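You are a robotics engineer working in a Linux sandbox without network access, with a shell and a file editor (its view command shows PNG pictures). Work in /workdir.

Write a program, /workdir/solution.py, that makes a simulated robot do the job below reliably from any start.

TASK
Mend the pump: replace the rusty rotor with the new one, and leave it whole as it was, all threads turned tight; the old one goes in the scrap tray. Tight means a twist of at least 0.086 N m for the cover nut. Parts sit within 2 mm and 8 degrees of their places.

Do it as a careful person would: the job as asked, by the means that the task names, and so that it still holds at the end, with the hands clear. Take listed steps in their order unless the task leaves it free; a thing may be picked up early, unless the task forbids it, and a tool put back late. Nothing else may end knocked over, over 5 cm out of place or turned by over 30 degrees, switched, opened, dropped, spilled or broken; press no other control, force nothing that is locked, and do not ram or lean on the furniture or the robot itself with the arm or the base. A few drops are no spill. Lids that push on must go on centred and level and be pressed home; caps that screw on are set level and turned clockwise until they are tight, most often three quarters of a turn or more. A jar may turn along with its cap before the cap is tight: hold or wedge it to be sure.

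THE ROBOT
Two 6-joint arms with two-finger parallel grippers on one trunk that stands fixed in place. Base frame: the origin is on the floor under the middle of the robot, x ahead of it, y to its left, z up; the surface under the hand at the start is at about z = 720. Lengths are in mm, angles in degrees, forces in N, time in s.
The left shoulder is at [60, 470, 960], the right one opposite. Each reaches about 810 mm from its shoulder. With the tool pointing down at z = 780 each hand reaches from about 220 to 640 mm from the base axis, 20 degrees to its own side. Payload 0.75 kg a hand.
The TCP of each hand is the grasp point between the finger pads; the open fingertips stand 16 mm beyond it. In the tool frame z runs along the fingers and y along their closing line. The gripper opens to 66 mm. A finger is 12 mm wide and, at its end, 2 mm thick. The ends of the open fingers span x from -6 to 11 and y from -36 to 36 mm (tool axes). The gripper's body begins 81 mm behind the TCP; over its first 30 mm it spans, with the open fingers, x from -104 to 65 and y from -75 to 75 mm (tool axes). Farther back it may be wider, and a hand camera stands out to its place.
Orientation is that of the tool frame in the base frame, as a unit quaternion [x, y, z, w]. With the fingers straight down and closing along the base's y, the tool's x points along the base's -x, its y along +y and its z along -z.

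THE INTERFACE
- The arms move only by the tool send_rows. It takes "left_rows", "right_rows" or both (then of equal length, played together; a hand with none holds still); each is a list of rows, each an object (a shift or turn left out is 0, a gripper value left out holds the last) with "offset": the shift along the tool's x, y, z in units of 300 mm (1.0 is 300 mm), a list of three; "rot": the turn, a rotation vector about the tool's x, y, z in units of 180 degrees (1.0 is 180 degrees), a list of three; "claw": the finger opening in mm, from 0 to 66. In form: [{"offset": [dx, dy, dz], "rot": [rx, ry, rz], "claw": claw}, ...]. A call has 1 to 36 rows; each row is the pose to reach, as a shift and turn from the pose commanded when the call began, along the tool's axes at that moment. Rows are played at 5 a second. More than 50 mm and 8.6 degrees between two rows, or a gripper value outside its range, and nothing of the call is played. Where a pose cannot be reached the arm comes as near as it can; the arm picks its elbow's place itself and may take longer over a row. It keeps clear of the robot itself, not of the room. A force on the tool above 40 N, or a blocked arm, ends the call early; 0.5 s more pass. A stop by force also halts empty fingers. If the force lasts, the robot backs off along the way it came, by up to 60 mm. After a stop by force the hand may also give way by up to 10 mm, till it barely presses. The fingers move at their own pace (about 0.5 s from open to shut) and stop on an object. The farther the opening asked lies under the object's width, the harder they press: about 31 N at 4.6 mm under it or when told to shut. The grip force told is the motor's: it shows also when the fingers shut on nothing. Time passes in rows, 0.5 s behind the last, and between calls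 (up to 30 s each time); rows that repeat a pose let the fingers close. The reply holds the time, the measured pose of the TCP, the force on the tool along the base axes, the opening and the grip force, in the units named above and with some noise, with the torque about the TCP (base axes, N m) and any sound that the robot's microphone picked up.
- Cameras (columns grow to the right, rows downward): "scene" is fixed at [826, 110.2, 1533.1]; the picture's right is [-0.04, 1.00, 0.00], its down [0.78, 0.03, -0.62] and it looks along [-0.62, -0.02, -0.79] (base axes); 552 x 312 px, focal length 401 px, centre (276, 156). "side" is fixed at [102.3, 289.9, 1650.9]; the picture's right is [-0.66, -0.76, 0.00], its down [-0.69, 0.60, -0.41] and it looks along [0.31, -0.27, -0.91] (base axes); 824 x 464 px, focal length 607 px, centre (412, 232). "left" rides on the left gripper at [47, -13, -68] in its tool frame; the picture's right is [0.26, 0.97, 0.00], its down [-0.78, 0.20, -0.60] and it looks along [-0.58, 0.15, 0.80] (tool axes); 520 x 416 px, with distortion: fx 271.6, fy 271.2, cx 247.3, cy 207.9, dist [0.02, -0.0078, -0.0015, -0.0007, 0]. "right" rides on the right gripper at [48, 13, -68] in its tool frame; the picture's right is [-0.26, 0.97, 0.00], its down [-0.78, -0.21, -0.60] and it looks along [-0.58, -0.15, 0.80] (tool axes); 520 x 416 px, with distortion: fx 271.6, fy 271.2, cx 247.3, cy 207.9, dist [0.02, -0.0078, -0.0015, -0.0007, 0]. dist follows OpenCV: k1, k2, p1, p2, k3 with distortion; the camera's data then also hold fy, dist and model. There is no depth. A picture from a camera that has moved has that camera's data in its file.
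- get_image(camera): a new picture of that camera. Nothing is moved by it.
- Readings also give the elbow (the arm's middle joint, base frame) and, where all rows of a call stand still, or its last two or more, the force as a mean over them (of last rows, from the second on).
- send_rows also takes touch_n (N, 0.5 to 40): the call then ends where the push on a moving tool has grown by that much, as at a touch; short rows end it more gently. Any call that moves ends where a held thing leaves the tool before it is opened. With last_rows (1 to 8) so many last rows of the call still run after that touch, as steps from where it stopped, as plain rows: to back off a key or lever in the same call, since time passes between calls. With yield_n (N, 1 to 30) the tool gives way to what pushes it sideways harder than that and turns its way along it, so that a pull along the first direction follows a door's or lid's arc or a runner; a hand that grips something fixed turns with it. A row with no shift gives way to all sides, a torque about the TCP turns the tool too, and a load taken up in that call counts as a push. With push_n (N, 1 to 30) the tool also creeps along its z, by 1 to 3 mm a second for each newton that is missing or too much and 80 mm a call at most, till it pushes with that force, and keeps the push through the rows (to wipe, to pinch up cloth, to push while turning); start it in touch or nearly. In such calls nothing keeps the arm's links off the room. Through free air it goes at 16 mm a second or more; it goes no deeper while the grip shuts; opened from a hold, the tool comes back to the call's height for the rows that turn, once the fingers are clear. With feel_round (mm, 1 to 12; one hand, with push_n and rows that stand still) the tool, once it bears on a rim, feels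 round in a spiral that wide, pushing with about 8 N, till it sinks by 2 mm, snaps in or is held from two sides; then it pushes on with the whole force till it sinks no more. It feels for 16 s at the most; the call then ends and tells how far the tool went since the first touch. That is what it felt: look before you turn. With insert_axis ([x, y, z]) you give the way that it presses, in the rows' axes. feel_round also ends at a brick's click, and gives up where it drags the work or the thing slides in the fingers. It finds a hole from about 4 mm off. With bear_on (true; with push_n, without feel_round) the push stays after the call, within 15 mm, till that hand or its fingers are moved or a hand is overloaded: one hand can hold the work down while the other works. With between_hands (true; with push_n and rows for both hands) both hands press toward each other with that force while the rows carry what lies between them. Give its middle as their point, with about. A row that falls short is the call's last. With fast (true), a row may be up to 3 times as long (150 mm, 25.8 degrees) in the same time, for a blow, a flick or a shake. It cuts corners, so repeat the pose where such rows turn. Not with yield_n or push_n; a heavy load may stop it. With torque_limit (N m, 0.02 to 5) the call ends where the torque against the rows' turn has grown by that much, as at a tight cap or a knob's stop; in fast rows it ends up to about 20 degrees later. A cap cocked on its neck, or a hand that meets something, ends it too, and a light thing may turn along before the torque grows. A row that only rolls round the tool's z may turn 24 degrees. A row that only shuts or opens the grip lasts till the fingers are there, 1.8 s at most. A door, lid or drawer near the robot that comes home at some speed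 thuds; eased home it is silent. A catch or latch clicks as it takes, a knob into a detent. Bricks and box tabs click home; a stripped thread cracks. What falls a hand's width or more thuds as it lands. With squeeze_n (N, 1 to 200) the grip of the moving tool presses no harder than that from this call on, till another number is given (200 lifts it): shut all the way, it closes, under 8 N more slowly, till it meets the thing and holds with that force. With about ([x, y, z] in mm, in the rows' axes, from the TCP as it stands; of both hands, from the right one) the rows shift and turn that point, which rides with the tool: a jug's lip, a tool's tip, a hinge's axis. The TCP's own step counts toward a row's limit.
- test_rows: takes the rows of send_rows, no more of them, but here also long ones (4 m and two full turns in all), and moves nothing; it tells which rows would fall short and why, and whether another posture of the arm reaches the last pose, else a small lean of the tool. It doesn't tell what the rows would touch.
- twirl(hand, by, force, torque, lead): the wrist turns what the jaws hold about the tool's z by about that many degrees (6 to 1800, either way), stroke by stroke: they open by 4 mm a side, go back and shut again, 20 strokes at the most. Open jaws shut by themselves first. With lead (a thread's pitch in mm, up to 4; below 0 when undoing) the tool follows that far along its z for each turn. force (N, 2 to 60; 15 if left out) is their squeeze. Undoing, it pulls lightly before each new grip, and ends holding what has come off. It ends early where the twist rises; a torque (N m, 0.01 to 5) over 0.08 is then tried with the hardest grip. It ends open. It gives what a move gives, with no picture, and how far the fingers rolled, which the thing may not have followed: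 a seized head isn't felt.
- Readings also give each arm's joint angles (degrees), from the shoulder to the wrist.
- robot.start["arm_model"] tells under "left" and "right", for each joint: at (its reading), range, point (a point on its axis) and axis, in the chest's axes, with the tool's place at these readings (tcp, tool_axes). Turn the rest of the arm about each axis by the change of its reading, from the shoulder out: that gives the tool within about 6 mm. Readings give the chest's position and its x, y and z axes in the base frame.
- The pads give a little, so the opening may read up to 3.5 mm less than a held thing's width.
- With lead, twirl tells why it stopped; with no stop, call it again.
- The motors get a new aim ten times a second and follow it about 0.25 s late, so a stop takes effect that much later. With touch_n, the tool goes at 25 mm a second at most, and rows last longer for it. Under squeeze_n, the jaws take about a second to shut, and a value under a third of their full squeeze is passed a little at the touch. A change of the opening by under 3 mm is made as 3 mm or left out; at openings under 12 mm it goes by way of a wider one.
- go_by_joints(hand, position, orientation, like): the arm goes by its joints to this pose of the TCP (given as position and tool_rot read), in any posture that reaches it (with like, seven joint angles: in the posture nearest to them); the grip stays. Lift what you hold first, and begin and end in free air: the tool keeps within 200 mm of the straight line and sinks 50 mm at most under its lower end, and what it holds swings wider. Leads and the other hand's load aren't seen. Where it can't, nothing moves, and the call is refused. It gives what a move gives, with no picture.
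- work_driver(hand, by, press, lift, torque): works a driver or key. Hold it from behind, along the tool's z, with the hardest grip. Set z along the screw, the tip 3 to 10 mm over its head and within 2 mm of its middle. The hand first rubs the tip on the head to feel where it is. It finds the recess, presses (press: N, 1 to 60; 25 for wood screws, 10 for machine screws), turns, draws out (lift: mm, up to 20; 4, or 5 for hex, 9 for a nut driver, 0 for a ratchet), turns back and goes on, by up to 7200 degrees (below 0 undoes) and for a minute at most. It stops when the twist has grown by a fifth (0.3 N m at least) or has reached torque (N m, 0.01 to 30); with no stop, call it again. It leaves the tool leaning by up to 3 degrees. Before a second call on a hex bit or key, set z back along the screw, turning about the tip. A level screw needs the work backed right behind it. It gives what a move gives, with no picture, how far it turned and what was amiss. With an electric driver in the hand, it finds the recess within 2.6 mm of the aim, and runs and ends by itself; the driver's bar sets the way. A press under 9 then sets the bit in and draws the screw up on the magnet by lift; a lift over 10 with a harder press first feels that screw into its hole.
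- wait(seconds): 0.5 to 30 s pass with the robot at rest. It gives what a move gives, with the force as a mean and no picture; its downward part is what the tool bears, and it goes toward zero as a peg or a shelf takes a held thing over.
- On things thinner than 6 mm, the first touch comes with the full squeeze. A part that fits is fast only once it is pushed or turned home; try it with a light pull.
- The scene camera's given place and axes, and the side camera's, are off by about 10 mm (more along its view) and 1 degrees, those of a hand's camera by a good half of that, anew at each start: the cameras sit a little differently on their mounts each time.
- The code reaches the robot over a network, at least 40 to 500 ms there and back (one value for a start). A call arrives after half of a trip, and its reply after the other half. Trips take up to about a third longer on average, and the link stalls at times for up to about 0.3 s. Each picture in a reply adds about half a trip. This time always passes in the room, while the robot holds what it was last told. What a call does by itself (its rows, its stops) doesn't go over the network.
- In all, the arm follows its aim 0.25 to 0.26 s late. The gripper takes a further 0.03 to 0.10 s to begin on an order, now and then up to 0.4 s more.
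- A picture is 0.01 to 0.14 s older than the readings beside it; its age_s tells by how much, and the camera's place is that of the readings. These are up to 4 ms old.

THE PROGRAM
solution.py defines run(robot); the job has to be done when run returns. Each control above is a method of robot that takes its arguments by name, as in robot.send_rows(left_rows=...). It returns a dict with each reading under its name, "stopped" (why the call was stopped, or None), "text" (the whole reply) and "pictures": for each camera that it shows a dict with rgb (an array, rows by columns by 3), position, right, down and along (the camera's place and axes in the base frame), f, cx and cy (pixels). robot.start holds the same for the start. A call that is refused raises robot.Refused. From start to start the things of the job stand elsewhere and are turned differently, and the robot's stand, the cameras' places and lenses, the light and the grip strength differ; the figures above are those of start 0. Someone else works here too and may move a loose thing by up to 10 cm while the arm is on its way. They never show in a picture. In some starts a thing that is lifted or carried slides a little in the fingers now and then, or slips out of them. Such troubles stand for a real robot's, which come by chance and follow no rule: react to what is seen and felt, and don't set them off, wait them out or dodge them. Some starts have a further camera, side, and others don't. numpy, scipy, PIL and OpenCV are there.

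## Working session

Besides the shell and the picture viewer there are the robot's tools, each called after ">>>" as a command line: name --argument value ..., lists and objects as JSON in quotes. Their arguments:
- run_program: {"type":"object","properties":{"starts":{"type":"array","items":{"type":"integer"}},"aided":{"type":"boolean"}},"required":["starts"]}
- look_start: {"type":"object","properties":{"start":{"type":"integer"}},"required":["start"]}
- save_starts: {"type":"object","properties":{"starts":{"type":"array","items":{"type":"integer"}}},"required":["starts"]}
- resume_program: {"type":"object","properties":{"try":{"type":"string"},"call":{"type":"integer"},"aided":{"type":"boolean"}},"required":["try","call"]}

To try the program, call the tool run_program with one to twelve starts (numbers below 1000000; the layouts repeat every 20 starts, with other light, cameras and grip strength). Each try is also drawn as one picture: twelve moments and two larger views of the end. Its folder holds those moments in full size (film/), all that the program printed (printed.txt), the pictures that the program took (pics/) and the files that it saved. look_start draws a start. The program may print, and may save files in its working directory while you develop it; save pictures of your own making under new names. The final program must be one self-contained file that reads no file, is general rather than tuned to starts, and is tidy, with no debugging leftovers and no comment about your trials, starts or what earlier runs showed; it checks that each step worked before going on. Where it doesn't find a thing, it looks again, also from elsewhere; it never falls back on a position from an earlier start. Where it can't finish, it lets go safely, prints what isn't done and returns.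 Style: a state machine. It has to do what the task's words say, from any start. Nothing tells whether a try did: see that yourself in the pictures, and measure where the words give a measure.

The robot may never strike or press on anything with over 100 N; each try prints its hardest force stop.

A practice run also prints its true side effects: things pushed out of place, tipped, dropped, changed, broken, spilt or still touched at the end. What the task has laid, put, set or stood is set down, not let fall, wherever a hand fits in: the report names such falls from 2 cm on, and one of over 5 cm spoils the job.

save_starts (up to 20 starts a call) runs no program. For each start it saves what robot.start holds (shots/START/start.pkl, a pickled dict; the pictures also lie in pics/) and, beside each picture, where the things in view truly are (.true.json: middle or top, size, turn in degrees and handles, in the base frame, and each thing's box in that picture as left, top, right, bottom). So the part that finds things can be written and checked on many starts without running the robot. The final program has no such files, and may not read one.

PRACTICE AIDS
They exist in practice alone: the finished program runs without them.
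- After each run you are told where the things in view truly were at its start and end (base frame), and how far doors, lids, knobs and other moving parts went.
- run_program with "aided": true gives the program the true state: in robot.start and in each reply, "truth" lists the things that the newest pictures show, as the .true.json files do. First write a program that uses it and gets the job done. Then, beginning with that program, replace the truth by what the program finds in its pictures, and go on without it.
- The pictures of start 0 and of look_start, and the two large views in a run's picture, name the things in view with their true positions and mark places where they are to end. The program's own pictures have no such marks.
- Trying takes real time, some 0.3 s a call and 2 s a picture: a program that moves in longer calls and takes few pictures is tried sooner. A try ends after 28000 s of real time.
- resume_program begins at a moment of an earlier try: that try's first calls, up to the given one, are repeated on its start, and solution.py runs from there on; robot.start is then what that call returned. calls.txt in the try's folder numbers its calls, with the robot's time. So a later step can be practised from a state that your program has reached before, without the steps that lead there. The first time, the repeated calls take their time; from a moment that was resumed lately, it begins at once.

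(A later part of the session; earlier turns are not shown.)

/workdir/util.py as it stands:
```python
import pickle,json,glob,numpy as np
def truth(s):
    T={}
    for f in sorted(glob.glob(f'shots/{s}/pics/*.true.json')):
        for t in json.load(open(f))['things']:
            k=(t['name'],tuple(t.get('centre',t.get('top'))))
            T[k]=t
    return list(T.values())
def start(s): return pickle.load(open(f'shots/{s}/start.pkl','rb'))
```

```bash
cd /workdir; mkdir -p v; python3 -c "
from util import *
import cv2
ims=[]
for s in range(20):
    im=start(s)['pictures']['scene']['rgb'][:,:,::-1].copy()
    im=cv2.resize(im,(500,283))
    cv2.putText(im,str(s),(5,20),0,0.7,(0,255,255),2)
    ims.append(im)
cv2.imwrite('v/scenes.png',np.vstack([np.hstack(ims[i:i+4]) for i in range(0,20,4)]))
im=start(0)['pictures']['side']['rgb'][:,:,::-1]
cv2.imwrite('v/a.png',cv2.resize(im[0:330,170:490],None,fx=4,fy=4,interpolation=cv2.INTER_CUBIC))
"
```

```text
(no output)
```

View /workdir/v/scenes.png

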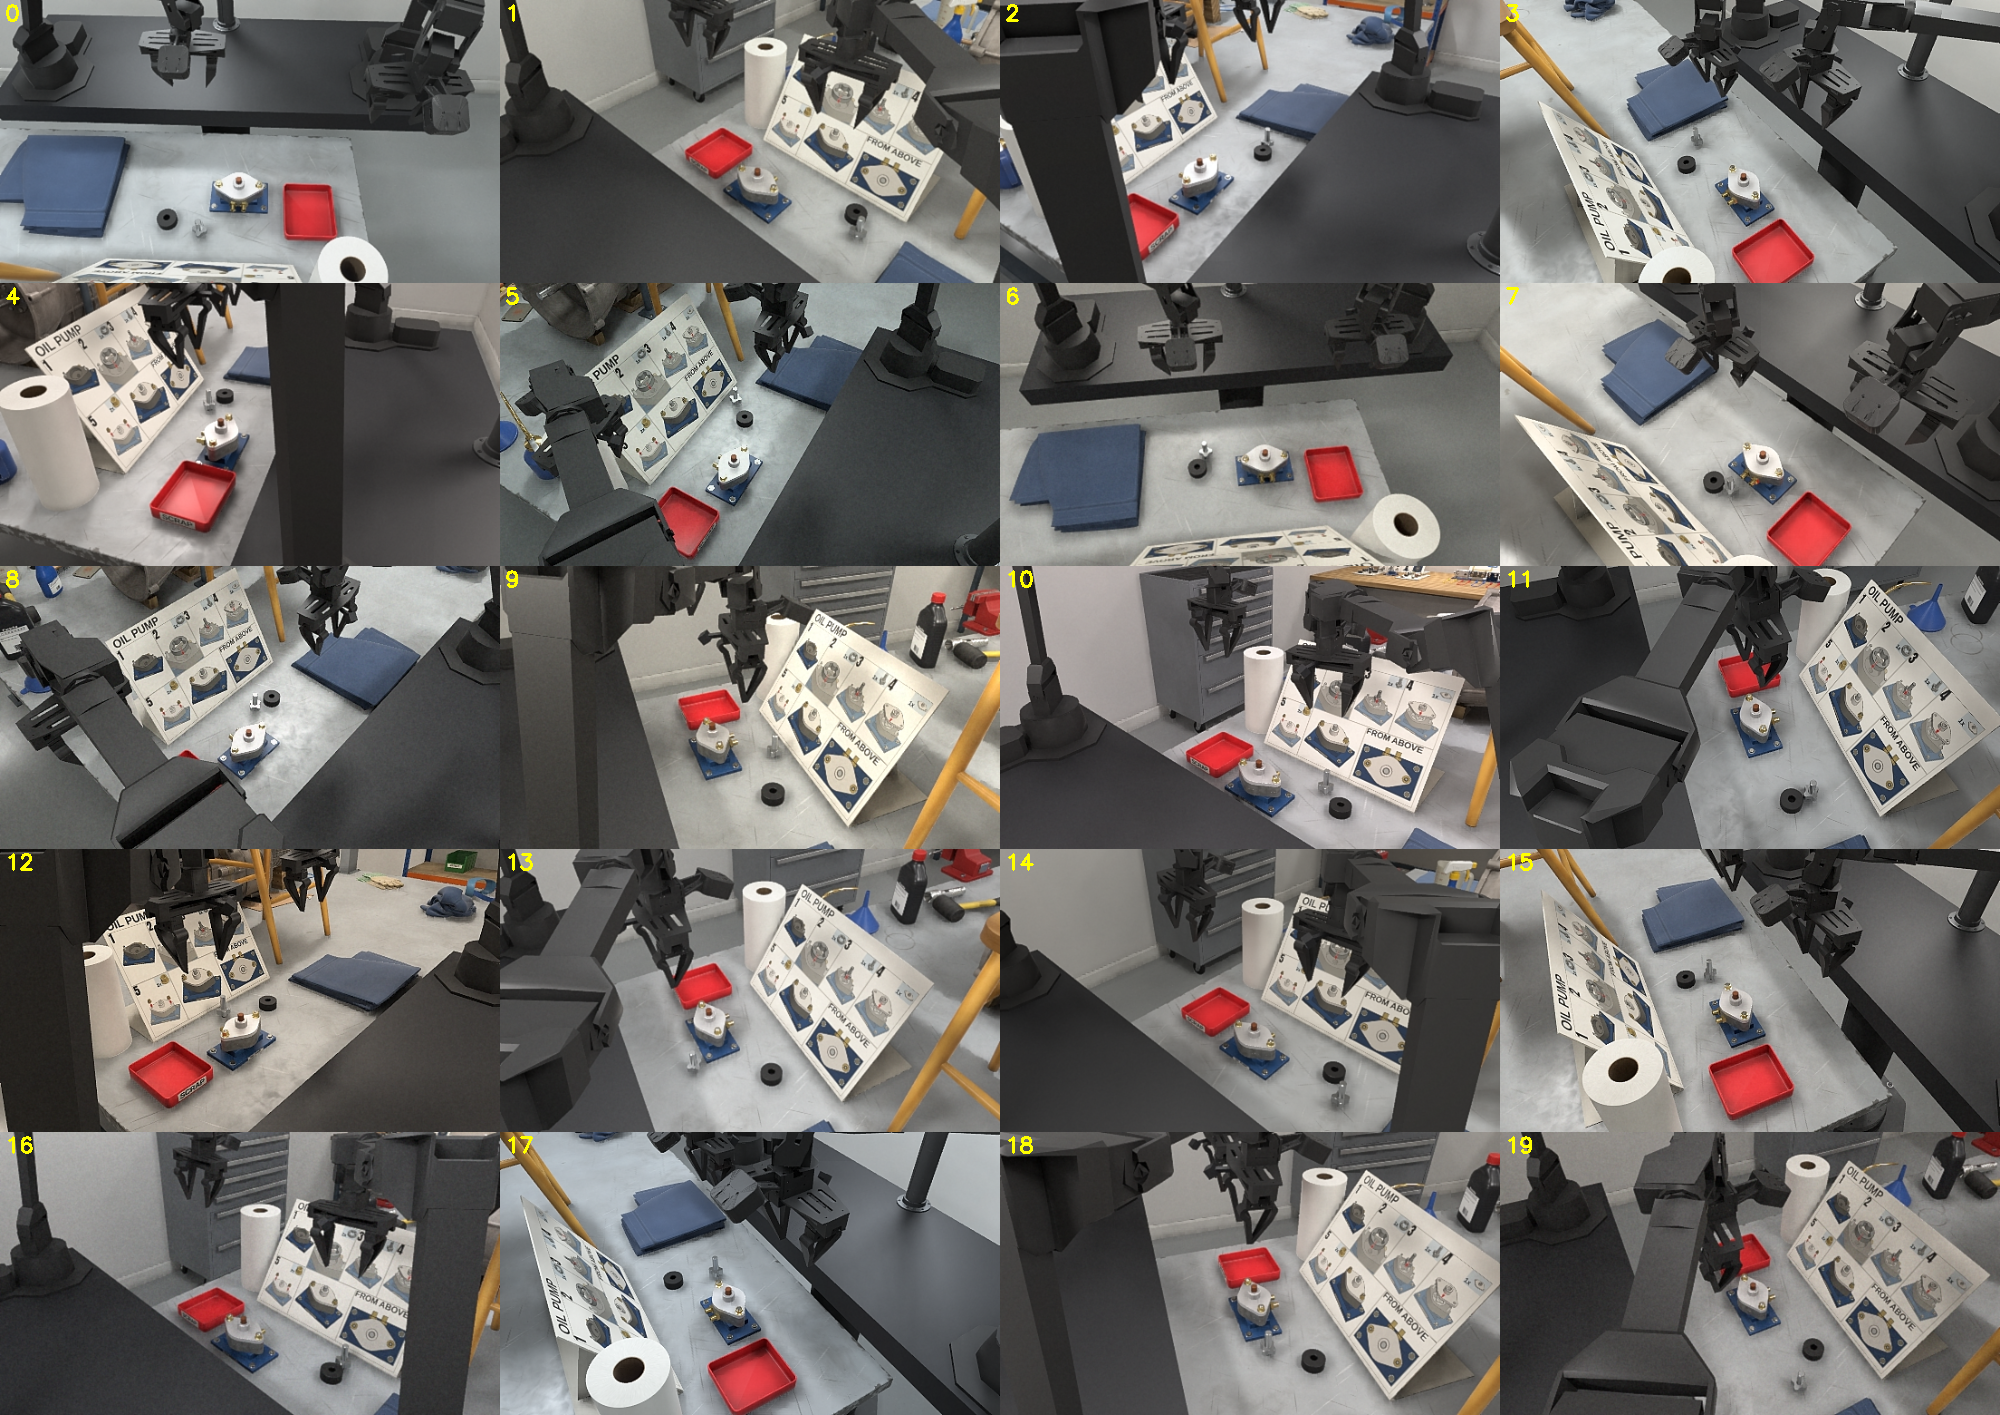

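View /workdir/v/a.png

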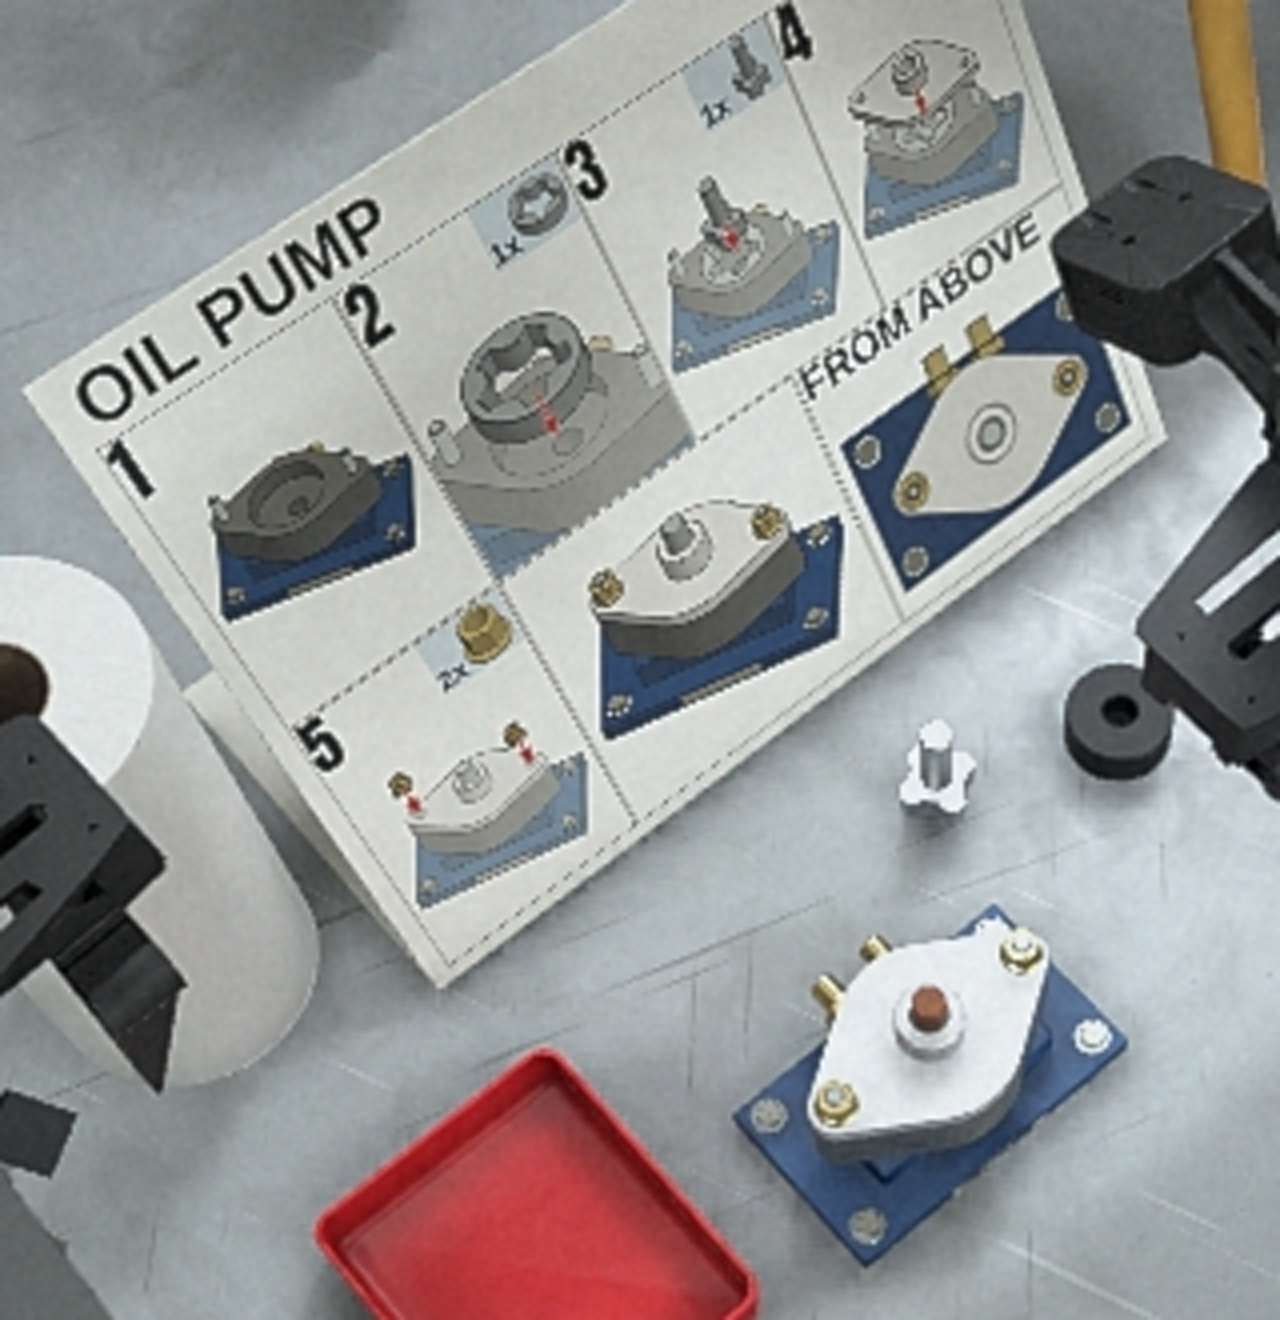

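```bash
cd /workdir
cat > solution.py <<'E'
import numpy as np, pickle, time
from scipy.spatial.transform import Rotation as Rot
DOWN=np.diag([-1.,1,-1])
def run(robot):
    S={'r':robot.start}; log=[]
    def rec(r,tag):
        S['r']=r
        log.append((tag,{k:v for k,v in r.items() if k!='pictures'},list(r['pictures'])))
        return r
    def pose(h): return np.array(S['r'][h+'_position']),Rot.from_quat(S['r'][h+'_tool_rot']).as_matrix()
    cmd={h:pose(h) for h in('left','right')}
    def go(h,p,R=DOWN,claw=None,hold=0,step=30,**kw):
        p0,R0=cmd[h]; d=R0.T@(np.array(p)-p0); w=Rot.from_matrix(R0.T@R).as_rotvec(degrees=True)
        n=int(max(1,np.ceil(np.linalg.norm(d)/step),np.ceil(np.linalg.norm(w)/8)))
        rows=[dict(offset=list(d*min(i,n)/n/300),rot=list(w*min(i,n)/n/180)) for i in range(1,n+1+hold)]
        if claw is not None: rows[0]['claw']=claw
        r=rec(robot.send_rows(**{h+'_rows':rows},**kw),('go',h,list(p),R))
        cmd[h]=(np.array(p,float),R)
        q,Q=pose(h)
        print('go',h,np.round(p,1),'err',np.round(q-p,1),np.round(Rot.from_matrix(Q@R.T).as_rotvec(degrees=True),2),r[h+'_contact_force'],r[h+'_width'],r['stopped'],r['t'],list(r['pictures']))
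    def pic(c):
        r=rec(robot.get_image(camera=c),('pic',c)); return r
    T={t['name']:t for t in robot.start['truth']} if isinstance(robot.start['truth'],list) else None
    print(robot.start['truth'])
    c=np.array(T['pump cover']['centre']); x,y=c[:2]
    h='right'
    go(h,[x,y,950]); print(S['r']['text']); r=pic(h); print(r['text']); print(r.keys())
    go(h,[x,y,880]); pic(h)
    go(h,[x,y,840]); pic(h)
    for w in (40,25,13,0):
        go(h,[x,y,840],claw=w,hold=2); pic(h)
    go(h,[x,y-48,840],claw=30); pic(h)
    go(h,[x,y-48,825]); pic(h)
    go(h,[x,y-48,850])
    for ax in range(3):
        p=np.array([x,y-48,850.])
        for s in [1]*5+[-1]*10+[1]*5:
            p[ax]+=s; go(h,p.copy())
    for a in (45,90,-45,-90):
        go(h,[x,y,860],Rot.from_euler('z',a,degrees=True).as_matrix()@DOWN,claw=66); pic(h)
    go(h,[x,y,870])
    c=np.array(T['rotor']['centre'])
    go(h,[c[0],c[1],870]); pic(h)
    go(h,[c[0],c[1],820]); pic(h)
    pic('side')
    pickle.dump(log,open('log.pkl','wb'))
E
```

```text
(no output)
```

>>> run_program --starts '[0]' --aided true

```text
start 0: the program ran to its end; ended at 87 s after 93 calls; force stops 0; side effects: none; picture: runs/002_start0/film.png
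truly, at the start (base frame, mm): rotor middle [467.0, -18.0, 751.0], turned -99.0 degrees; pump cover middle [370.0, 70.0, 786.0], turned -90.0 degrees; cover nut middle [370.0, 118.0, 788.0], turned -90.0 degrees; cover nut middle [370.0, 22.0, 788.0], turned -90.0 degrees; rusty rotor middle [370.0, 70.0, 781.0], turned -90.0 degrees; scrap top [410.0, 240.0, 724.0], turned -90.0 degrees; kitchen roll middle [620.0, 270.0, 835.0], turned 90.0 degrees; rotor rest middle [440.0, -100.0, 731.0], turned -90.0 degrees; scrap tray middle [410.0, 240.0, 735.0], turned -90.0 degrees; leaflet middle [634.0, -12.0, 853.0], turned -90.0 degrees
truly, at the end (base frame, mm): rotor middle [467.0, -18.0, 751.0], turned -99.0 degrees; pump cover middle [370.0, 70.0, 786.0], turned -90.0 degrees; cover nut middle [370.0, 118.0, 788.0], turned -90.0 degrees; cover nut middle [370.0, 22.0, 788.0], turned -90.0 degrees; rusty rotor middle [370.0, 70.0, 781.0], turned -90.0 degrees; scrap top [410.0, 240.0, 724.0], turned -90.0 degrees; rotor rest middle [440.0, -100.0, 731.0], turned -90.0 degrees; leaflet middle [634.0, -12.0, 853.0], turned -90.0 degrees; kitchen roll middle [620.0, 270.0, 835.0], turned 90.0 degrees; scrap tray middle [410.0, 240.0, 735.0], turned -90.0 degrees; folded blue shorts middle [333.0, -408.0, 728.0], turned -91.0 degrees; folded blue shorts middle [329.0, -412.0, 744.0], turned -89.0 degrees
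r [-44.1 -55.5  40.6] [-0.92  0.57  0.11] [-2.7, -3.8, -1.0] 29.9 None 54.7 []
go right [370.  22. 855.] err [-44.1 -55.3  40.3] [-0.92  0.57  0.11] [-2.0, -2.3, -2.8] 29.9 None 55.6 []
go right [370.  22. 854.] err [-44.  -55.2  41.6] [-0.92  0.57  0.11] [0.0, -0.5, -1.3] 29.9 None 56.5 []
go right [370.  22. 853.] err [-44.  -55.1  42.8] [-0.92  0.57  0.11] [-0.1, 0.5, -1.7] 29.9 None 57.4 []
go right [370.  22. 852.] err [-43.9 -55.   43.9] [-0.8   0.46  0.11] [1.4, 1.1, 0.5] 29.9 None 58.3 []
go right [370.  22. 851.] err [-43.7 -54.6  45. ] [-0.69  0.46  0.11] [0.3, 1.8, 0.2] 29.9 None 59.2 []
go right [370.  22. 850.] err [-43.6 -54.4  45.9] [-0.57  0.34  0.11] [2.0, 1.0, -0.7] 29.9 None 60.1 []
go right [370.  22. 849.] err [-43.1 -53.8  47.1] [-0.34  0.34  0.11] [1.9, 3.9, 0.4] 29.9 None 61.0 []
go right [370.  22. 848.] err [-43.  -53.5  48. ] [-0.34  0.23  0.11] [1.4, 3.1, 0.8] 29.9 None 61.9 []
go right [370.  22. 847.] err [-43.2 -53.8  47.7] [-0.34  0.23  0.11] [2.5, 3.8, 1.8] 29.9 None 62.8 []
go right [370.  22. 846.] err [-43.6 -54.1  47.7] [-0.34  0.34  0.11] [2.7, 4.8, 1.4] 29.9 None 63.7 []
go right [370.  22. 845.] err [-43.5 -53.9  48.5] [-0.34  0.23  0.11] [2.1, 3.8, 1.9] 29.9 None 64.6 []
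go right [370.  22. 846.] err [-43.6 -53.9  47.4] [-0.34  0.23  0.11] [1.8, 1.0, 0.2] 29.9 None 65.5 []
go right [370.  22. 847.] err [-43.6 -53.9  46.4] [-0.34  0.23  0.11] [1.3, 0.5, -0.1] 29.9 None 66.4 []
go right [370.  22. 848.] err [-43.6 -53.9  45.4] [-0.34  0.23  0.11] [-0.3, -0.7, -0.8] 29.9 None 67.3 []
go right [370.  22. 849.] err [-43.9 -54.2  44.5] [-0.34  0.34  0.11] [-1.0, -1.4, -0.7] 29.9 None 68.2 []
go right [370.  22. 850.] err [-44.1 -54.7  43.6] [-0.57  0.34  0.11] [-2.2, -4.0, -1.4] 29.9 None 69.1 []
go right [370.  70. 860.] err [-42.5 -56.1  53.1] [-0.04  0.11 -0.33] [-4.8, -8.9, -2.0] 66.0 None 71.0 []
go right [370.  70. 860.] err [-43.3 -53.9  52.7] [ 0.    0.16 -0.4 ] [1.6, 3.1, 2.1] 66.0 None 73.2 []
go right [370.  70. 860.] err [-43.6 -53.9  51.9] [-0.11  0.04  0.33] [-1.2, -2.5, 1.2] 66.0 None 77.6 []
go right [370.  70. 860.] err [-43.7 -53.8  51.7] [-0.08  0.08  0.49] [-1.1, -2.5, 0.9] 66.0 None 79.7 []
go right [370.  70. 870.] err [-43.3 -53.3  51.1] [-0.11  0.   -0.46] [-3.8, -5.5, -1.3] 66.0 None 83.1 []
go right [467. -18. 870.] err [-45.3 -56.   33.7] [-1.37  1.49 -0.23] [7.8, 7.2, -0.5] 66.0 None 84.8 []
go right [467. -18. 820.] err [-41.5 -54.8  57.4] [ 0.34 -0.11 -0.11] [1.1, 1.4, 2.2] 66.0 None 86.2 []
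```

```bash
cd /workdir; ls runs runs/002_start0 runs/002_start0/pics | head -80; cut -c1-250 runs/002_start0/printed.txt | head -120; head -20 runs/002_start0/calls.txt | cut -c1-300
```

```text
runs:
002_start0

runs/002_start0:
calls.txt
film
film.png
log.pkl
pics
printed.txt
solution.py

runs/002_start0/pics:
000_left.json
000_left.png
000_right.json
000_right.png
000_scene.json
000_scene.png
000_side.json
000_side.png
002_right.json
002_right.png
004_right.json
004_right.png
006_right.json
006_right.png
009_right.json
009_right.png
011_right.json
011_right.png
013_right.json
013_right.png
016_right.json
016_right.png
018_right.json
018_right.png
020_right.json
020_right.png
094_right.json
094_right.png
096_right.json
096_right.png
099_right.json
099_right.png
101_right.json
101_right.png
105_right.json
105_right.png
107_right.json
107_right.png
108_side.json
108_side.png
[{'name': 'rotor', 'centre': [467.0, -18.0, 751.0], 'size': [36.0, 36.0, 62.0], 'yaw': -99.0, 'tilt': 0, 'foot_top_z': [720.0, 782.0]}, {'name': 'pump cover', 'centre': [370.0, 70.0, 786.0], 'size': [119.0, 74.0, 24.0], 'yaw': -90.0, 'tilt': 0, 'foot
go right [370.  70. 950.] err [-46.1 -51.9  53.6] [ 0.11 -0.11  0.23] [-2.2, -3.2, -0.5] 66.0 None 1.2 []
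t: 1.2
left_position: [411.8, 339.0, 1079.3]
left_tool_rot: [0.001, 1.0, 0.002, -0.005]
left_contact_force: [-0.8, 0.7, -1.0]
left_torque: [0.01, -0.05, -0.02]
left_width: 66.0
left_grasp_force: 0.2
left_joint angles: [20.4, 3.7, 0.0, 81.8, 0.0, 95.2, 20.2]
left_elbow: [134.0, 442.9, 1255.9]
right_position: [323.9, 18.1, 1003.6]
right_tool_rot: [-0.002, 1.0, 0.001, 0.001]
right_contact_force: [-2.2, -3.2, -0.5]
right_torque: [0.11, -0.05, -0.04]
right_width: 66.0
right_grasp_force: 0.1
right_joint angles: [61.6, 54.1, 0.0, 13.3, 0.0, 112.6, 61.4]
right_elbow: [191.8, -225.9, 1088.0]
right hand out of reach, approached as far as the arm can: row 3 (row 3: the arm is stretched; short by 5.0 mm and 0.0 degrees)
right joints allow a turn about the tool's z of: [110.0, -230.0]
chest position: [-0.0, -0.1, 960.0]
chest axes: [[1.0, 0.0, 0.0], [0.0, 1.0, 0.0], [0.0, 0.0, 1.0]]
taken
dict_keys(['stopped', 'text', 'taken', 'truth', 'pictures'])
go right [370.  70. 880.] err [-45.  -55.5  35.4] [-1.72  0.92  0.23] [5.4, 10.1, 1.0] 66.0 None 2.9 []
go right [370.  70. 840.] err [-44.1 -54.   47.4] [-0.57  0.34  0.23] [3.1, 6.3, 1.8] 66.0 None 4.2 []
go right [370.  70. 840.] err [-44.2 -54.4  45.9] [-0.69  0.34  0.23] [2.8, 4.5, 1.1] 40.1 None 6.0 []
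go right [370.  70. 840.] err [-44.2 -54.5  46. ] [-0.57  0.34  0.23] [-1.4, -1.8, -1.6] 25.2 None 7.8 []
go right [370.  70. 840.] err [-44.3 -54.7  45.8] [-0.69  0.34  0.23] [3.8, 5.4, 1.8] 12.9 None 9.4 []
go right [370.  70. 840.] err [-44.2 -54.7  45.9] [-0.69  0.34  0.23] [-0.9, -1.9, -0.2] 0.0 None 11.2 []
go right [370.  22. 840.] err [-46.4 -55.4  35.8] [-1.49  0.92  0.11] [3.9, 8.0, -0.8] 29.9 None 12.7 []
go right [370.  22. 825.] err [-45.5 -55.   45.2] [-0.57  0.34  0.11] [2.5, 5.4, 0.8] 29.9 None 13.9 []
go right [370.  22. 850.] err [-45.4 -55.4  33.1] [-1.72  1.03  0.11] [-0.7, 0.1, -3.0] 29.9 None 15.1 []
go right [371.  22. 850.] err [-46.5 -55.2  34.2] [-1.6   1.03  0.11] [-0.6, 0.1, -3.0] 29.9 None 16.0 []
go right [372.  22. 850.] err [-46.8 -54.8  35.2] [-1.49  0.92  0.11] [-0.9, -1.9, -3.3] 29.9 None 16.9 []
go right [373.  22. 850.] err [-46.4 -55.2  35.7] [-1.38  0.8   0.11] [0.2, 0.1, -2.1] 29.9 None 17.8 []
go right [374.  22. 850.] err [-45.9 -54.3  37.7] [-1.15  0.69  0.11] [0.0, -1.0, -1.5] 29.9 None 18.7 []
go right [375.  22. 850.] err [-46.1 -54.8  38.2] [-1.03  0.69  0.11] [1.2, 1.0, -3.0] 29.9 None 19.6 []
go right [374.  22. 850.] err [-45.  -54.8  38.4] [-1.03  0.69  0.11] [-0.1, 1.2, -1.8] 29.9 None 20.5 []
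go right [373.  22. 850.] err [-43.9 -54.7  38.6] [-1.03  0.57  0.11] [1.6, 2.8, -0.9] 29.9 None 21.4 []
go right [372.  22. 850.] err [-42.9 -54.5  38.8] [-1.03  0.57  0.11] [3.8, 4.9, 0.4] 29.9 None 22.3 []
go right [371.  22. 850.] err [-43.7 -54.6  37.6] [-1.15  0.69  0.11] [4.9, 5.4, -0.1] 29.9 None 23.2 []
go right [370.  22. 850.] err [-42.8 -54.7  37.5] [-1.15  0.69  0.11] [3.9, 7.2, -0.1] 29.9 None 24.1 []
go right [369.  22. 850.] err [-42.9 -56.   35.3] [-1.38  0.8   0.11] [4.7, 7.4, 0.1] 29.9 None 25.0 []
go right [368.  22. 850.] err [-43.1 -55.2  35.4] [-1.38  0.8   0.11] [4.2, 5.9, -0.6] 29.9 None 25.9 []
go right [367.  22. 850.] err [-42.2 -55.2  36.2] [-1.38  0.8   0.11] [4.3, 7.7, 0.1] 29.9 None 26.8 []
go right [366.  22. 850.] err [-42.3 -55.7  35.8] [-1.38  0.92  0.11] [4.5, 7.2, 0.1] 29.9 None 27.7 []
go right [365.  22. 850.] err [-42.7 -56.   36.5] [-1.38  0.8   0.11] [4.8, 7.6, -1.0] 29.9 None 28.6 []
go right [366.  22. 850.] err [-43.8 -56.   36.6] [-1.38  0.8   0.11] [1.7, 3.1, -1.1] 29.9 None 29.5 []
go right [367.  22. 850.] err [-44.8 -55.9  36.9] [-1.26  0.8   0.23] [-0.4, -0.2, -0.6] 29.9 None 30.4 []
go right [368.  22. 850.] err [-45.7 -55.7  37.2] [-1.26  0.8   0.11] [-1.8, -1.5, -2.8] 29.9 None 31.3 []
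go right [369.  22. 850.] err [-46.1 -55.4  38. ] [-1.15  0.69  0.11] [-1.0, -2.3, -1.6] 29.9 None 32.2 []
go right [370.  22. 850.] err [-46.4 -55.3  38.7] [-1.15  0.69  0.11] [-0.6, -1.7, -3.2] 29.9 None 33.1 []
go right [370.  23. 850.] err [-45.7 -55.2  40.5] [-0.92  0.57  0.11] [-1.2, -2.8, -2.0] 29.9 None 34.0 []
go right [370.  24. 850.] err [-45.1 -55.6  41.7] [-0.8   0.46  0.11] [-2.1, -3.9, -2.3] 29.9 None 34.9 []
go right [370.  25. 850.] err [-44.5 -55.5  43.4] [-0.57  0.34  0.11] [-2.1, -3.2, -1.8] 29.9 None 35.8 []
go right [370.  26. 850.] err [-43.6 -55.   46. ] [-0.34  0.23  0.11] [-2.8, -4.1, -1.0] 29.9 None 36.7 []
go right [370.  27. 850.] err [-42.9 -54.7  48.5] [-0.23  0.11  0.11] [-3.0, -5.3, -1.9] 29.9 None 37.6 []
go right [370.  26. 850.] err [-42.9 -53.6  48.6] [-0.11  0.11  0.11] [1.6, 2.7, 0.4] 29.9 None 38.5 []
go right [370.  25. 850.] err [-43.9 -54.4  46.8] [-0.46  0.34  0.11] [3.4, 4.2, 0.7] 29.9 None 39.4 []
go right [370.  24. 850.] err [-44.4 -53.6  45.8] [-0.46  0.34  0.11] [1.7, 4.8, 0.6] 29.9 None 40.3 []
go right [370.  23. 850.] err [-44.7 -53.7  44. ] [-0.69  0.46  0.11] [3.8, 5.8, 0.4] 29.9 None 41.2 []
go right [370.  22. 850.] err [-45.3 -53.6  42.3] [-0.8   0.46  0.11] [2.1, 6.0, 1.2] 29.9 None 42.1 []
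go right [370.  21. 850.] err [-45.6 -53.2  41.5] [-0.92  0.57  0.11] [3.6, 5.9, 0.9] 29.9 None 43.0 []
go right [370.  20. 850.] err [-45.8 -53.6  39.8] [-1.15  0.69  0.11] [4.5, 6.8, -0.2] 29.9 None 44.0 []
go right [370.  19. 850.] err [-45.6 -54.2  37.9] [-1.26  0.8   0.11] [4.9, 6.9, 0.3] 29.9 None 44.8 []
go right [370.  18. 850.] err [-45.6 -54.2  37.3] [-1.26  0.8   0.11] [4.4, 7.4, -0.2] 29.9 None 45.8 []
go right [370.  17. 850.] err [-45.6 -53.3  37.3] [-1.26  0.8   0.11] [3.9, 7.2, -0.1] 29.9 None 46.7 []
go right [370.  18. 850.] err [-45.6 -54.4  37.4] [-1.26  0.8   0.11] [3.9, 6.4, -0.8] 29.9 None 47.6 []
go right [370.  19. 850.] err [-45.6 -55.5  37.5] [-1.26  0.8   0.11] [1.9, 4.1, -1.2] 29.9 None 48.5 []
go right [370.  20. 850.] err [-45.5 -56.4  37.8] [-1.26  0.8   0.11] [0.3, -1.2, -2.0] 29.9 None 49.3 []
go right [370.  21. 850.] err [-45.2 -56.3  39. ] [-1.15  0.69  0.11] [-1.5, -2.3, -1.4] 29.9 None 50.2 []
go right [370.  22. 850.] err [-44.4 -56.1  40.9] [-0.92  0.57  0.11] [-1.8, -2.0, -2.6] 29.9 None 51.1 []
go right [370.  22. 851.] err [-44.4 -56.   40.2] [-0.8   0.46  0.11] [-0.8, -1.1, 0.2] 29.9 None 52.0 []
go right [370.  22. 852.] err [-44.7 -56.2  39.6] [-0.92  0.57  0.11] [-1.9, -3.5, -1.6] 29.9 None 52.9 []
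go right [370.  22. 853.] err [-44.1 -55.6  41.2] [-0.92  0.57  0.11] [-2.3, -3.3, -1.7] 29.9 None 53.8 []
go right [370.  22. 854.] err [-44.1 -55.5  40.6] [-0.92  0.57  0.11] [-2.7, -3.8, -1.0] 29.9 None 54.7 []
go right [370.  22. 855.] err [-44.1 -55.3  40.3] [-0.92  0.57  0.11] [-2.0, -2.3, -2.8] 29.9 None 55.6 []
go right [370.  22. 854.] err [-44.  -55.2  41.6] [-0.92  0.57  0.11] [0.0, -0.5, -1.3] 29.9 None 56.5 []
go right [370.  22. 853.] err [-44.  -55.1  42.8] [-0.92  0.57  0.11] [-0.1, 0.5, -1.7] 29.9 None 57.4 []
go right [370.  22. 852.] err [-43.9 -55.   43.9] [-0.8   0.46  0.11] [1.4, 1.1, 0.5] 29.9 None 58.3 []
go right [370.  22. 851.] err [-43.7 -54.6  45. ] [-0.69  0.46  0.11] [0.3, 1.8, 0.2] 29.9 None 59.2 []
go right [370.  22. 850.] err [-43.6 -54.4  45.9] [-0.57  0.34  0.11] [2.0, 1.0, -0.7] 29.9 None 60.1 []
go right [370.  22. 849.] err [-43.1 -53.8  47.1] [-0.34  0.34  0.11] [1.9, 3.9, 0.4] 29.9 None 61.0 []
go right [370.  22. 848.] err [-43.  -53.5  48. ] [-0.34  0.23  0.11] [1.4, 3.1, 0.8] 29.9 None 61.9 []
go right [370.  22. 847.] err [-43.2 -53.8  47.7] [-0.34  0.23  0.11] [2.5, 3.8, 1.8] 29.9 None 62.8 []
go right [370.  22. 846.] err [-43.6 -54.1  47.7] [-0.34  0.34  0.11] [2.7, 4.8, 1.4] 29.9 None 63.7 []
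go right [370.  22. 845.] err [-43.5 -53.9  48.5] [-0.34  0.23  0.11] [2.1, 3.8, 1.9] 29.9 None 64.6 []
go right [370.  22. 846.] err [-43.6 -53.9  47.4] [-0.34  0.23  0.11] [1.8, 1.0, 0.2] 29.9 None 65.5 []
go right [370.  22. 847.] err [-43.6 -53.9  46.4] [-0.34  0.23  0.11] [1.3, 0.5, -0.1] 29.9 None 66.4 []
go right [370.  22. 848.] err [-43.6 -53.9  45.4] [-0.34  0.23  0.11] [-0.3, -0.7, -0.8] 29.9 None 67.3 []
go right [370.  22. 849.] err [-43.9 -54.2  44.5] [-0.34  0.34  0.11] [-1.0, -1.4, -0.7] 29.9 None 68.2 []
go right [370.  22. 850.] err [-44.1 -54.7  43.6] [-0.57  0.34  0.11] [-2.2, -4.0, -1.4] 29.9 None 69.1 []
go right [370.  70. 860.] err [-42.5 -56.1  53.1] [-0.04  0.11 -0.33] [-4.8, -8.9, -2.0] 66.0 None 71.0 []
go right [370.  70. 860.] err [-43.3 -53.9  52.7] [ 0.    0.16 -0.4 ] [1.6, 3.1, 2.1] 66.0 None 73.2 []
go right [370.  70. 860.] err [-43.6 -53.9  51.9] [-0.11  0.04  0.33] [-1.2, -2.5, 1.2] 66.0 None 77.6 []
go right [370.  70. 860.] err [-43.7 -53.8  51.7] [-0.08  0.08  0.49] [-1.1, -2.5, 0.9] 66.0 None 79.7 []
go right [370.  70. 870.] err [-43.3 -53.3  51.1] [-0.11  0.   -0.46] [-3.8, -5.5, -1.3] 66.0 None 83.1 []
go right [467. -18. 870.] err [-45.3 -56.   33.7] [-1.37  1.49 -0.23] [7.8, 7.2, -0.5] 66.0 None 84.8 []
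go right [467. -18. 820.] err [-41.5 -54.8  57.4] [ 0.34 -0.11 -0.11] [1.1, 1.4, 2.2] 66.0 None 86.2 []
1 1.2 s send_rows
2 1.4 s get_image
3 2.9 s send_rows
4 3.0 s get_image
5 4.2 s send_rows
6 4.4 s get_image
7 6.0 s send_rows
8 6.2 s get_image
9 7.8 s send_rows
10 8.0 s get_image
11 9.4 s send_rows
12 9.6 s get_image
13 11.2 s send_rows
14 11.3 s get_image
15 12.7 s send_rows
16 12.9 s get_image
17 13.9 s send_rows
18 14.1 s get_image
19 15.1 s send_rows
20 16.0 s send_rows
```

```bash
cd /workdir; cat > mont.py <<'E'
import sys,cv2,numpy as np,os
def mont(files,out='v/m.png',cols=3,scale=1.0,crop=None):
    ims=[]
    for f in files:
        im=cv2.imread(f) if isinstance(f,str) else f
        if crop: im=im[crop[1]:crop[3],crop[0]:crop[2]]
        if ims: im=cv2.resize(im,(ims[0].shape[1],ims[0].shape[0]),interpolation=cv2.INTER_CUBIC if scale>=1 else cv2.INTER_AREA)
        else: im=cv2.resize(im,None,fx=scale,fy=scale,interpolation=cv2.INTER_CUBIC if scale>=1 else cv2.INTER_AREA)
        if isinstance(f,str): cv2.putText(im,os.path.basename(f)[:-4],(3,14),0,0.5,(0,255,255),1)
        ims.append(im)
    while len(ims)%cols: ims.append(np.zeros_like(ims[0]))
    cv2.imwrite(out,np.vstack([np.hstack(ims[i:i+cols]) for i in range(0,len(ims),cols)]))
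if __name__=='__main__':
    import argparse
    a=argparse.ArgumentParser(); a.add_argument('f',nargs='+'); a.add_argument('-c',type=int,default=3); a.add_argument('-s',type=float,default=1); a.add_argument('-r',default=None); a.add_argument('-o',default='v/m.png')
    a=a.parse_args(); mont(a.f,a.o,min(a.c,len(a.f)),a.s,[int(x) for x in a.r.split(',')] if a.r else None)
E
P=runs/002_start0/pics; python3 mont.py $P/006_right.png $P/013_right.png $P/016_right.png $P/020_right.png $P/101_right.png $P/107_right.png
python3 -c "
from util import *
for s in (0,1,2):
  for h in ('left','right'):
    m=start(s)['arm_model'][h]; p=np.array(m['point']); print(h,[round(np.linalg.norm(p[i+1]-p[i]),1) for i in range(6)],np.linalg.norm(p[5]-p[3]),np.linalg.norm(m['tcp']-p[5]))
    a=p[3]-p[1]; b=p[5]-p[3]; print(np.degrees(np.arccos(a@b/np.linalg.norm(a)/np.linalg.norm(b))),m['at'])
"
```

```text
left [np.float64(48.0), np.float64(0.0), np.float64(305.9), np.float64(200.0), np.float64(99.9), np.float64(104.7)] 299.9902331743485 199.71447118323698
70.64764549736934 [20.42, 3.66, 0.01, 81.86, 0.04, 95.19, 20.24]
right [np.float64(48.1), np.float64(0.0), np.float64(305.9), np.float64(200.0), np.float64(100.0), np.float64(104.7)] 299.94061078820255 199.71865210840974
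37.96873538620829 [62.59, 30.54, 0.01, 49.21, 0.04, 101.06, 62.39]
left [np.float64(48.1), np.float64(0.0), np.float64(305.9), np.float64(200.0), np.float64(100.0), np.float64(104.7)] 299.9890998019761 199.7121428456467
71.3868608324696 [50.07, 6.22, 0.01, 82.61, -0.01, 91.83, 49.95]
right [np.float64(48.1), np.float64(0.0), np.float64(305.9), np.float64(200.0), np.float64(100.0), np.float64(104.8)] 300.0169661869142 199.80610601280432
65.7318707321985 [51.04, 12.19, 0.0, 76.95, 0.09, 91.31, 50.83]
left [np.float64(48.1), np.float64(0.0), np.float64(305.8), np.float64(200.0), np.float64(100.0), np.float64(104.7)] 300.0146996398677 199.7098645535568
69.84111905205573 [49.77, 4.41, 0.01, 81.07, 0.11, 95.11, 49.58]
right [np.float64(48.0), np.float64(0.0), np.float64(305.9), np.float64(200.0), np.float64(99.9), np.float64(104.7)] 299.95769701742944 199.71301910491462
65.44870878082158 [50.68, 10.21, 0.0, 76.67, 0.01, 93.81, 50.62]
```

View /workdir/v/m.png

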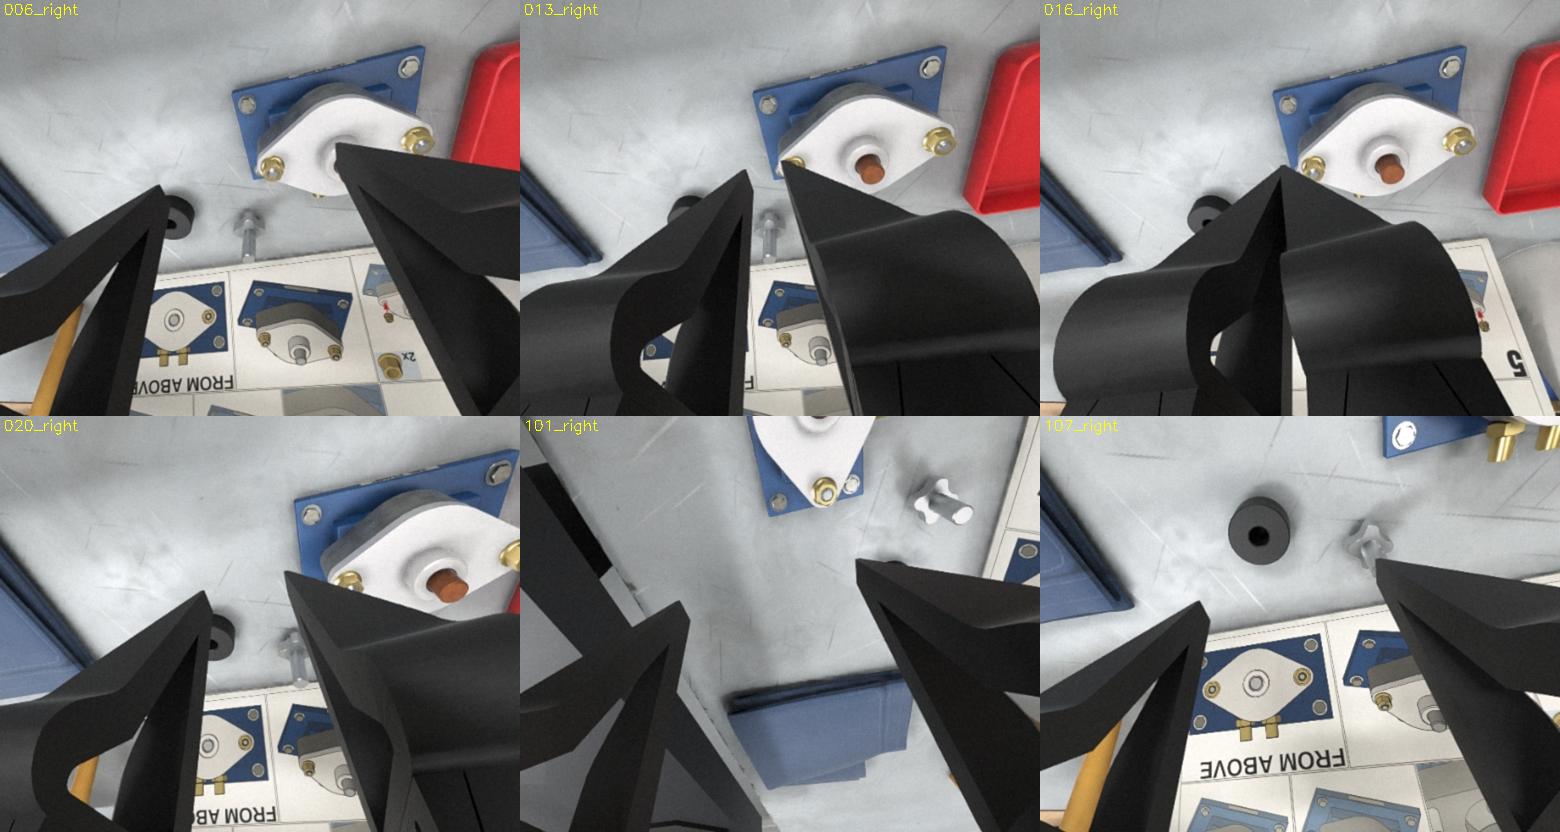

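```bash
cd /workdir
cat > kin.py <<'E'
import numpy as np, pickle, time
from scipy.spatial.transform import Rotation as Rot
DOWN=np.diag([-1.,1,-1])
def rv(v): return Rot.from_rotvec(np.asarray(v,float),degrees=True).as_matrix()
def vr(R): return Rot.from_matrix(R).as_rotvec(degrees=True)
def Rz(a): return rv([0,0,a])
def Ry(a): return rv([0,a,0])
def fk(h,q):
    s=-1 if h=='left' else 1
    R=Rz(s*q[0]); p=np.array([60.,-s*470,960])
    R=R@Ry(q[1]); p=p+R@[59.55,0,300]
    R=R@Ry(q[2]); p=p+R@[0,0,300.]
    R=R@Rz(s*q[3])@Ry(q[4])@Rz(s*q[5]); p=p+R@[0,0,199.7]
    return p,R
def jac(h,q):
    p,R=fk(h,q); J=np.zeros((6,6))
    for i in range(6):
        d=np.array(q,float); d[i]+=1e-3; p2,R2=fk(h,d); J[:,i]=np.r_[p2-p,vr(R2@R.T)]*1e3
    return J
def ik(h,p,R,q):
    q=np.array(q,float)
    for i in range(30):
        p0,R0=fk(h,q); e=np.r_[p-p0,vr(R@R0.T)]
        if np.abs(e).max()<1e-4: break
        d=np.linalg.solve(jac(h,q),e); q+=d*min(1,15/np.abs(d).max())
    return q
def qs(r,h): return np.delete(np.array(r[h+'_joint angles']),2)
class Ex:
    def __init__(s,robot):
        s.robot=robot; s.r=robot.start; s.log=[]; s.cmd={h:s.pose(h) for h in('left','right')}; s.n=0
    def pose(s,h): return np.array(s.r[h+'_position']),Rot.from_quat(s.r[h+'_tool_rot']).as_matrix()
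    def rec(s,r,tag,h,show=True):
        s.r=r; s.n+=1; s.log.append(dict(n=s.n,tag=tag,h=h,cmd=s.cmd[h],r={k:v for k,v in r.items() if k!='pictures'}))
        q,Q=s.pose(h); p,R=s.cmd[h]
        ex=[l for l in r['text'].split('\n') if not l.startswith(('t:','left_','right_','chest','left joints','right joints'))]
        if show: print(s.n,tag,h,'at',q,'err',np.round(q-p,1),np.round(vr(Q@R.T),2),r[h+'_contact_force'],r[h+'_torque'],r[h+'_width'],r[h+'_grasp_force'],r['stopped'],r['t'],ex)
        return r
    def path(s,h,poses,claw=None,tag='go',show=True,**kw):
        p0,R0=s.cmd[h]
        rows=[dict(offset=list(R0.T@(p-p0)/300),rot=list(vr(R0.T@R)/180)) for p,R in poses]
        if claw is not None: rows[0]['claw']=claw
        s.cmd[h]=poses[-1]
        return s.rec(s.robot.send_rows(**{h+'_rows':rows},**kw),tag,h,show)
    def go(s,h,p,R=DOWN,hold=0,step=30,**kw):
        p0,R0=s.cmd[h]; d=np.array(p,float)-p0; w=vr(R0.T@R)
        n=int(max(1,np.ceil(np.linalg.norm(d)/step),np.ceil(np.linalg.norm(w)/8)))
        return s.path(h,[(p0+d*min(i,n)/n,R0@rv(w*min(i,n)/n)) for i in range(1,n+1+hold)],**kw)
    def joints(s,h,p,R=DOWN):
        s.cmd[h]=(np.array(p,float),R)
        return s.rec(s.robot.go_by_joints(hand=h,position=[float(x) for x in p],orientation=list(Rot.from_matrix(R).as_quat())),'joints',h)
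    def pic(s,c,tag='pic'):
        r=s.robot.get_image(camera=c); s.n+=1
        s.log.append(dict(n=s.n,tag=tag,h=c,cmd=s.cmd.get(c),pic=r['pictures'][c],truth=r.get('truth'),r={k:v for k,v in s.r.items() if k!='pictures'})); return r
    def save(s): pickle.dump(s.log,open('log.pkl','wb'))
E
python3 -c "
from util import *; from kin import *
for s in (0,5):
  for h in ('left','right'):
    d=start(s); m=d['arm_model'][h]; p,R=fk(h,np.delete(m['at'],2)); print(p-m['tcp']-[0,0,960],vr(R@np.array(m['tool_axes'])))
"
cat kin.py - > solution.py <<'E'
def run(robot):
    E=Ex(robot)
    T={t['name']:t for t in robot.start['truth']}
    x,y=T['pump cover']['centre'][:2]
    E.joints('right',[330,-280,1000])
    h='left'
    E.joints(h,[x,y,900]); E.pic(h)
    q0=ik(h,*E.cmd[h],qs(E.r,h))
    a=0
    for s in [1]*10+[-1]*20+[1]*20+[-1]*10:
        a+=s*0.15
        E.path(h,[fk(h,q0+a*np.array([1,1,-1,1,1,1]))]*3,tag='ramp',show=False)
        if abs(abs(a)-1.5)<.01 or abs(a)<.01: E.pic(h)
    for (dx,dy,z,yaw) in [(0,0,850,0),(30,0,850,0),(0,48,830,0),(0,-48,830,0),(30,48,830,0),(0,0,850,45),(0,0,850,90),(0,20,850,135),(0,0,850,90),(0,0,850,-45),(0,0,850,-90),(0,-30,850,-120),(0,0,880,0)]:
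        E.go(h,[x+dx,y+dy,z],Rz(yaw)@DOWN,hold=2); E.pic(h)
    for w in (50,40,30,20,13,0):
        E.go(h,[x,y,880],claw=w,hold=2); E.pic(h)
    E.pic('side'); E.pic('scene')
    E.save()
E
```

```text
[-0.03712654 -0.0329256   0.0354284 ] [ 0.00279671  0.04369279 -0.05152584]
[-0.13030638 -0.0139527   0.02572955] [-0.00114495  0.04829872  0.04381166]
[-0.10535488  0.02717351  0.04734392] [ 0.00188811  0.04052972 -0.04599037]
[-0.03807971 -0.02599102  0.07341281] [0.00206878 0.04274539 0.04666678]
```

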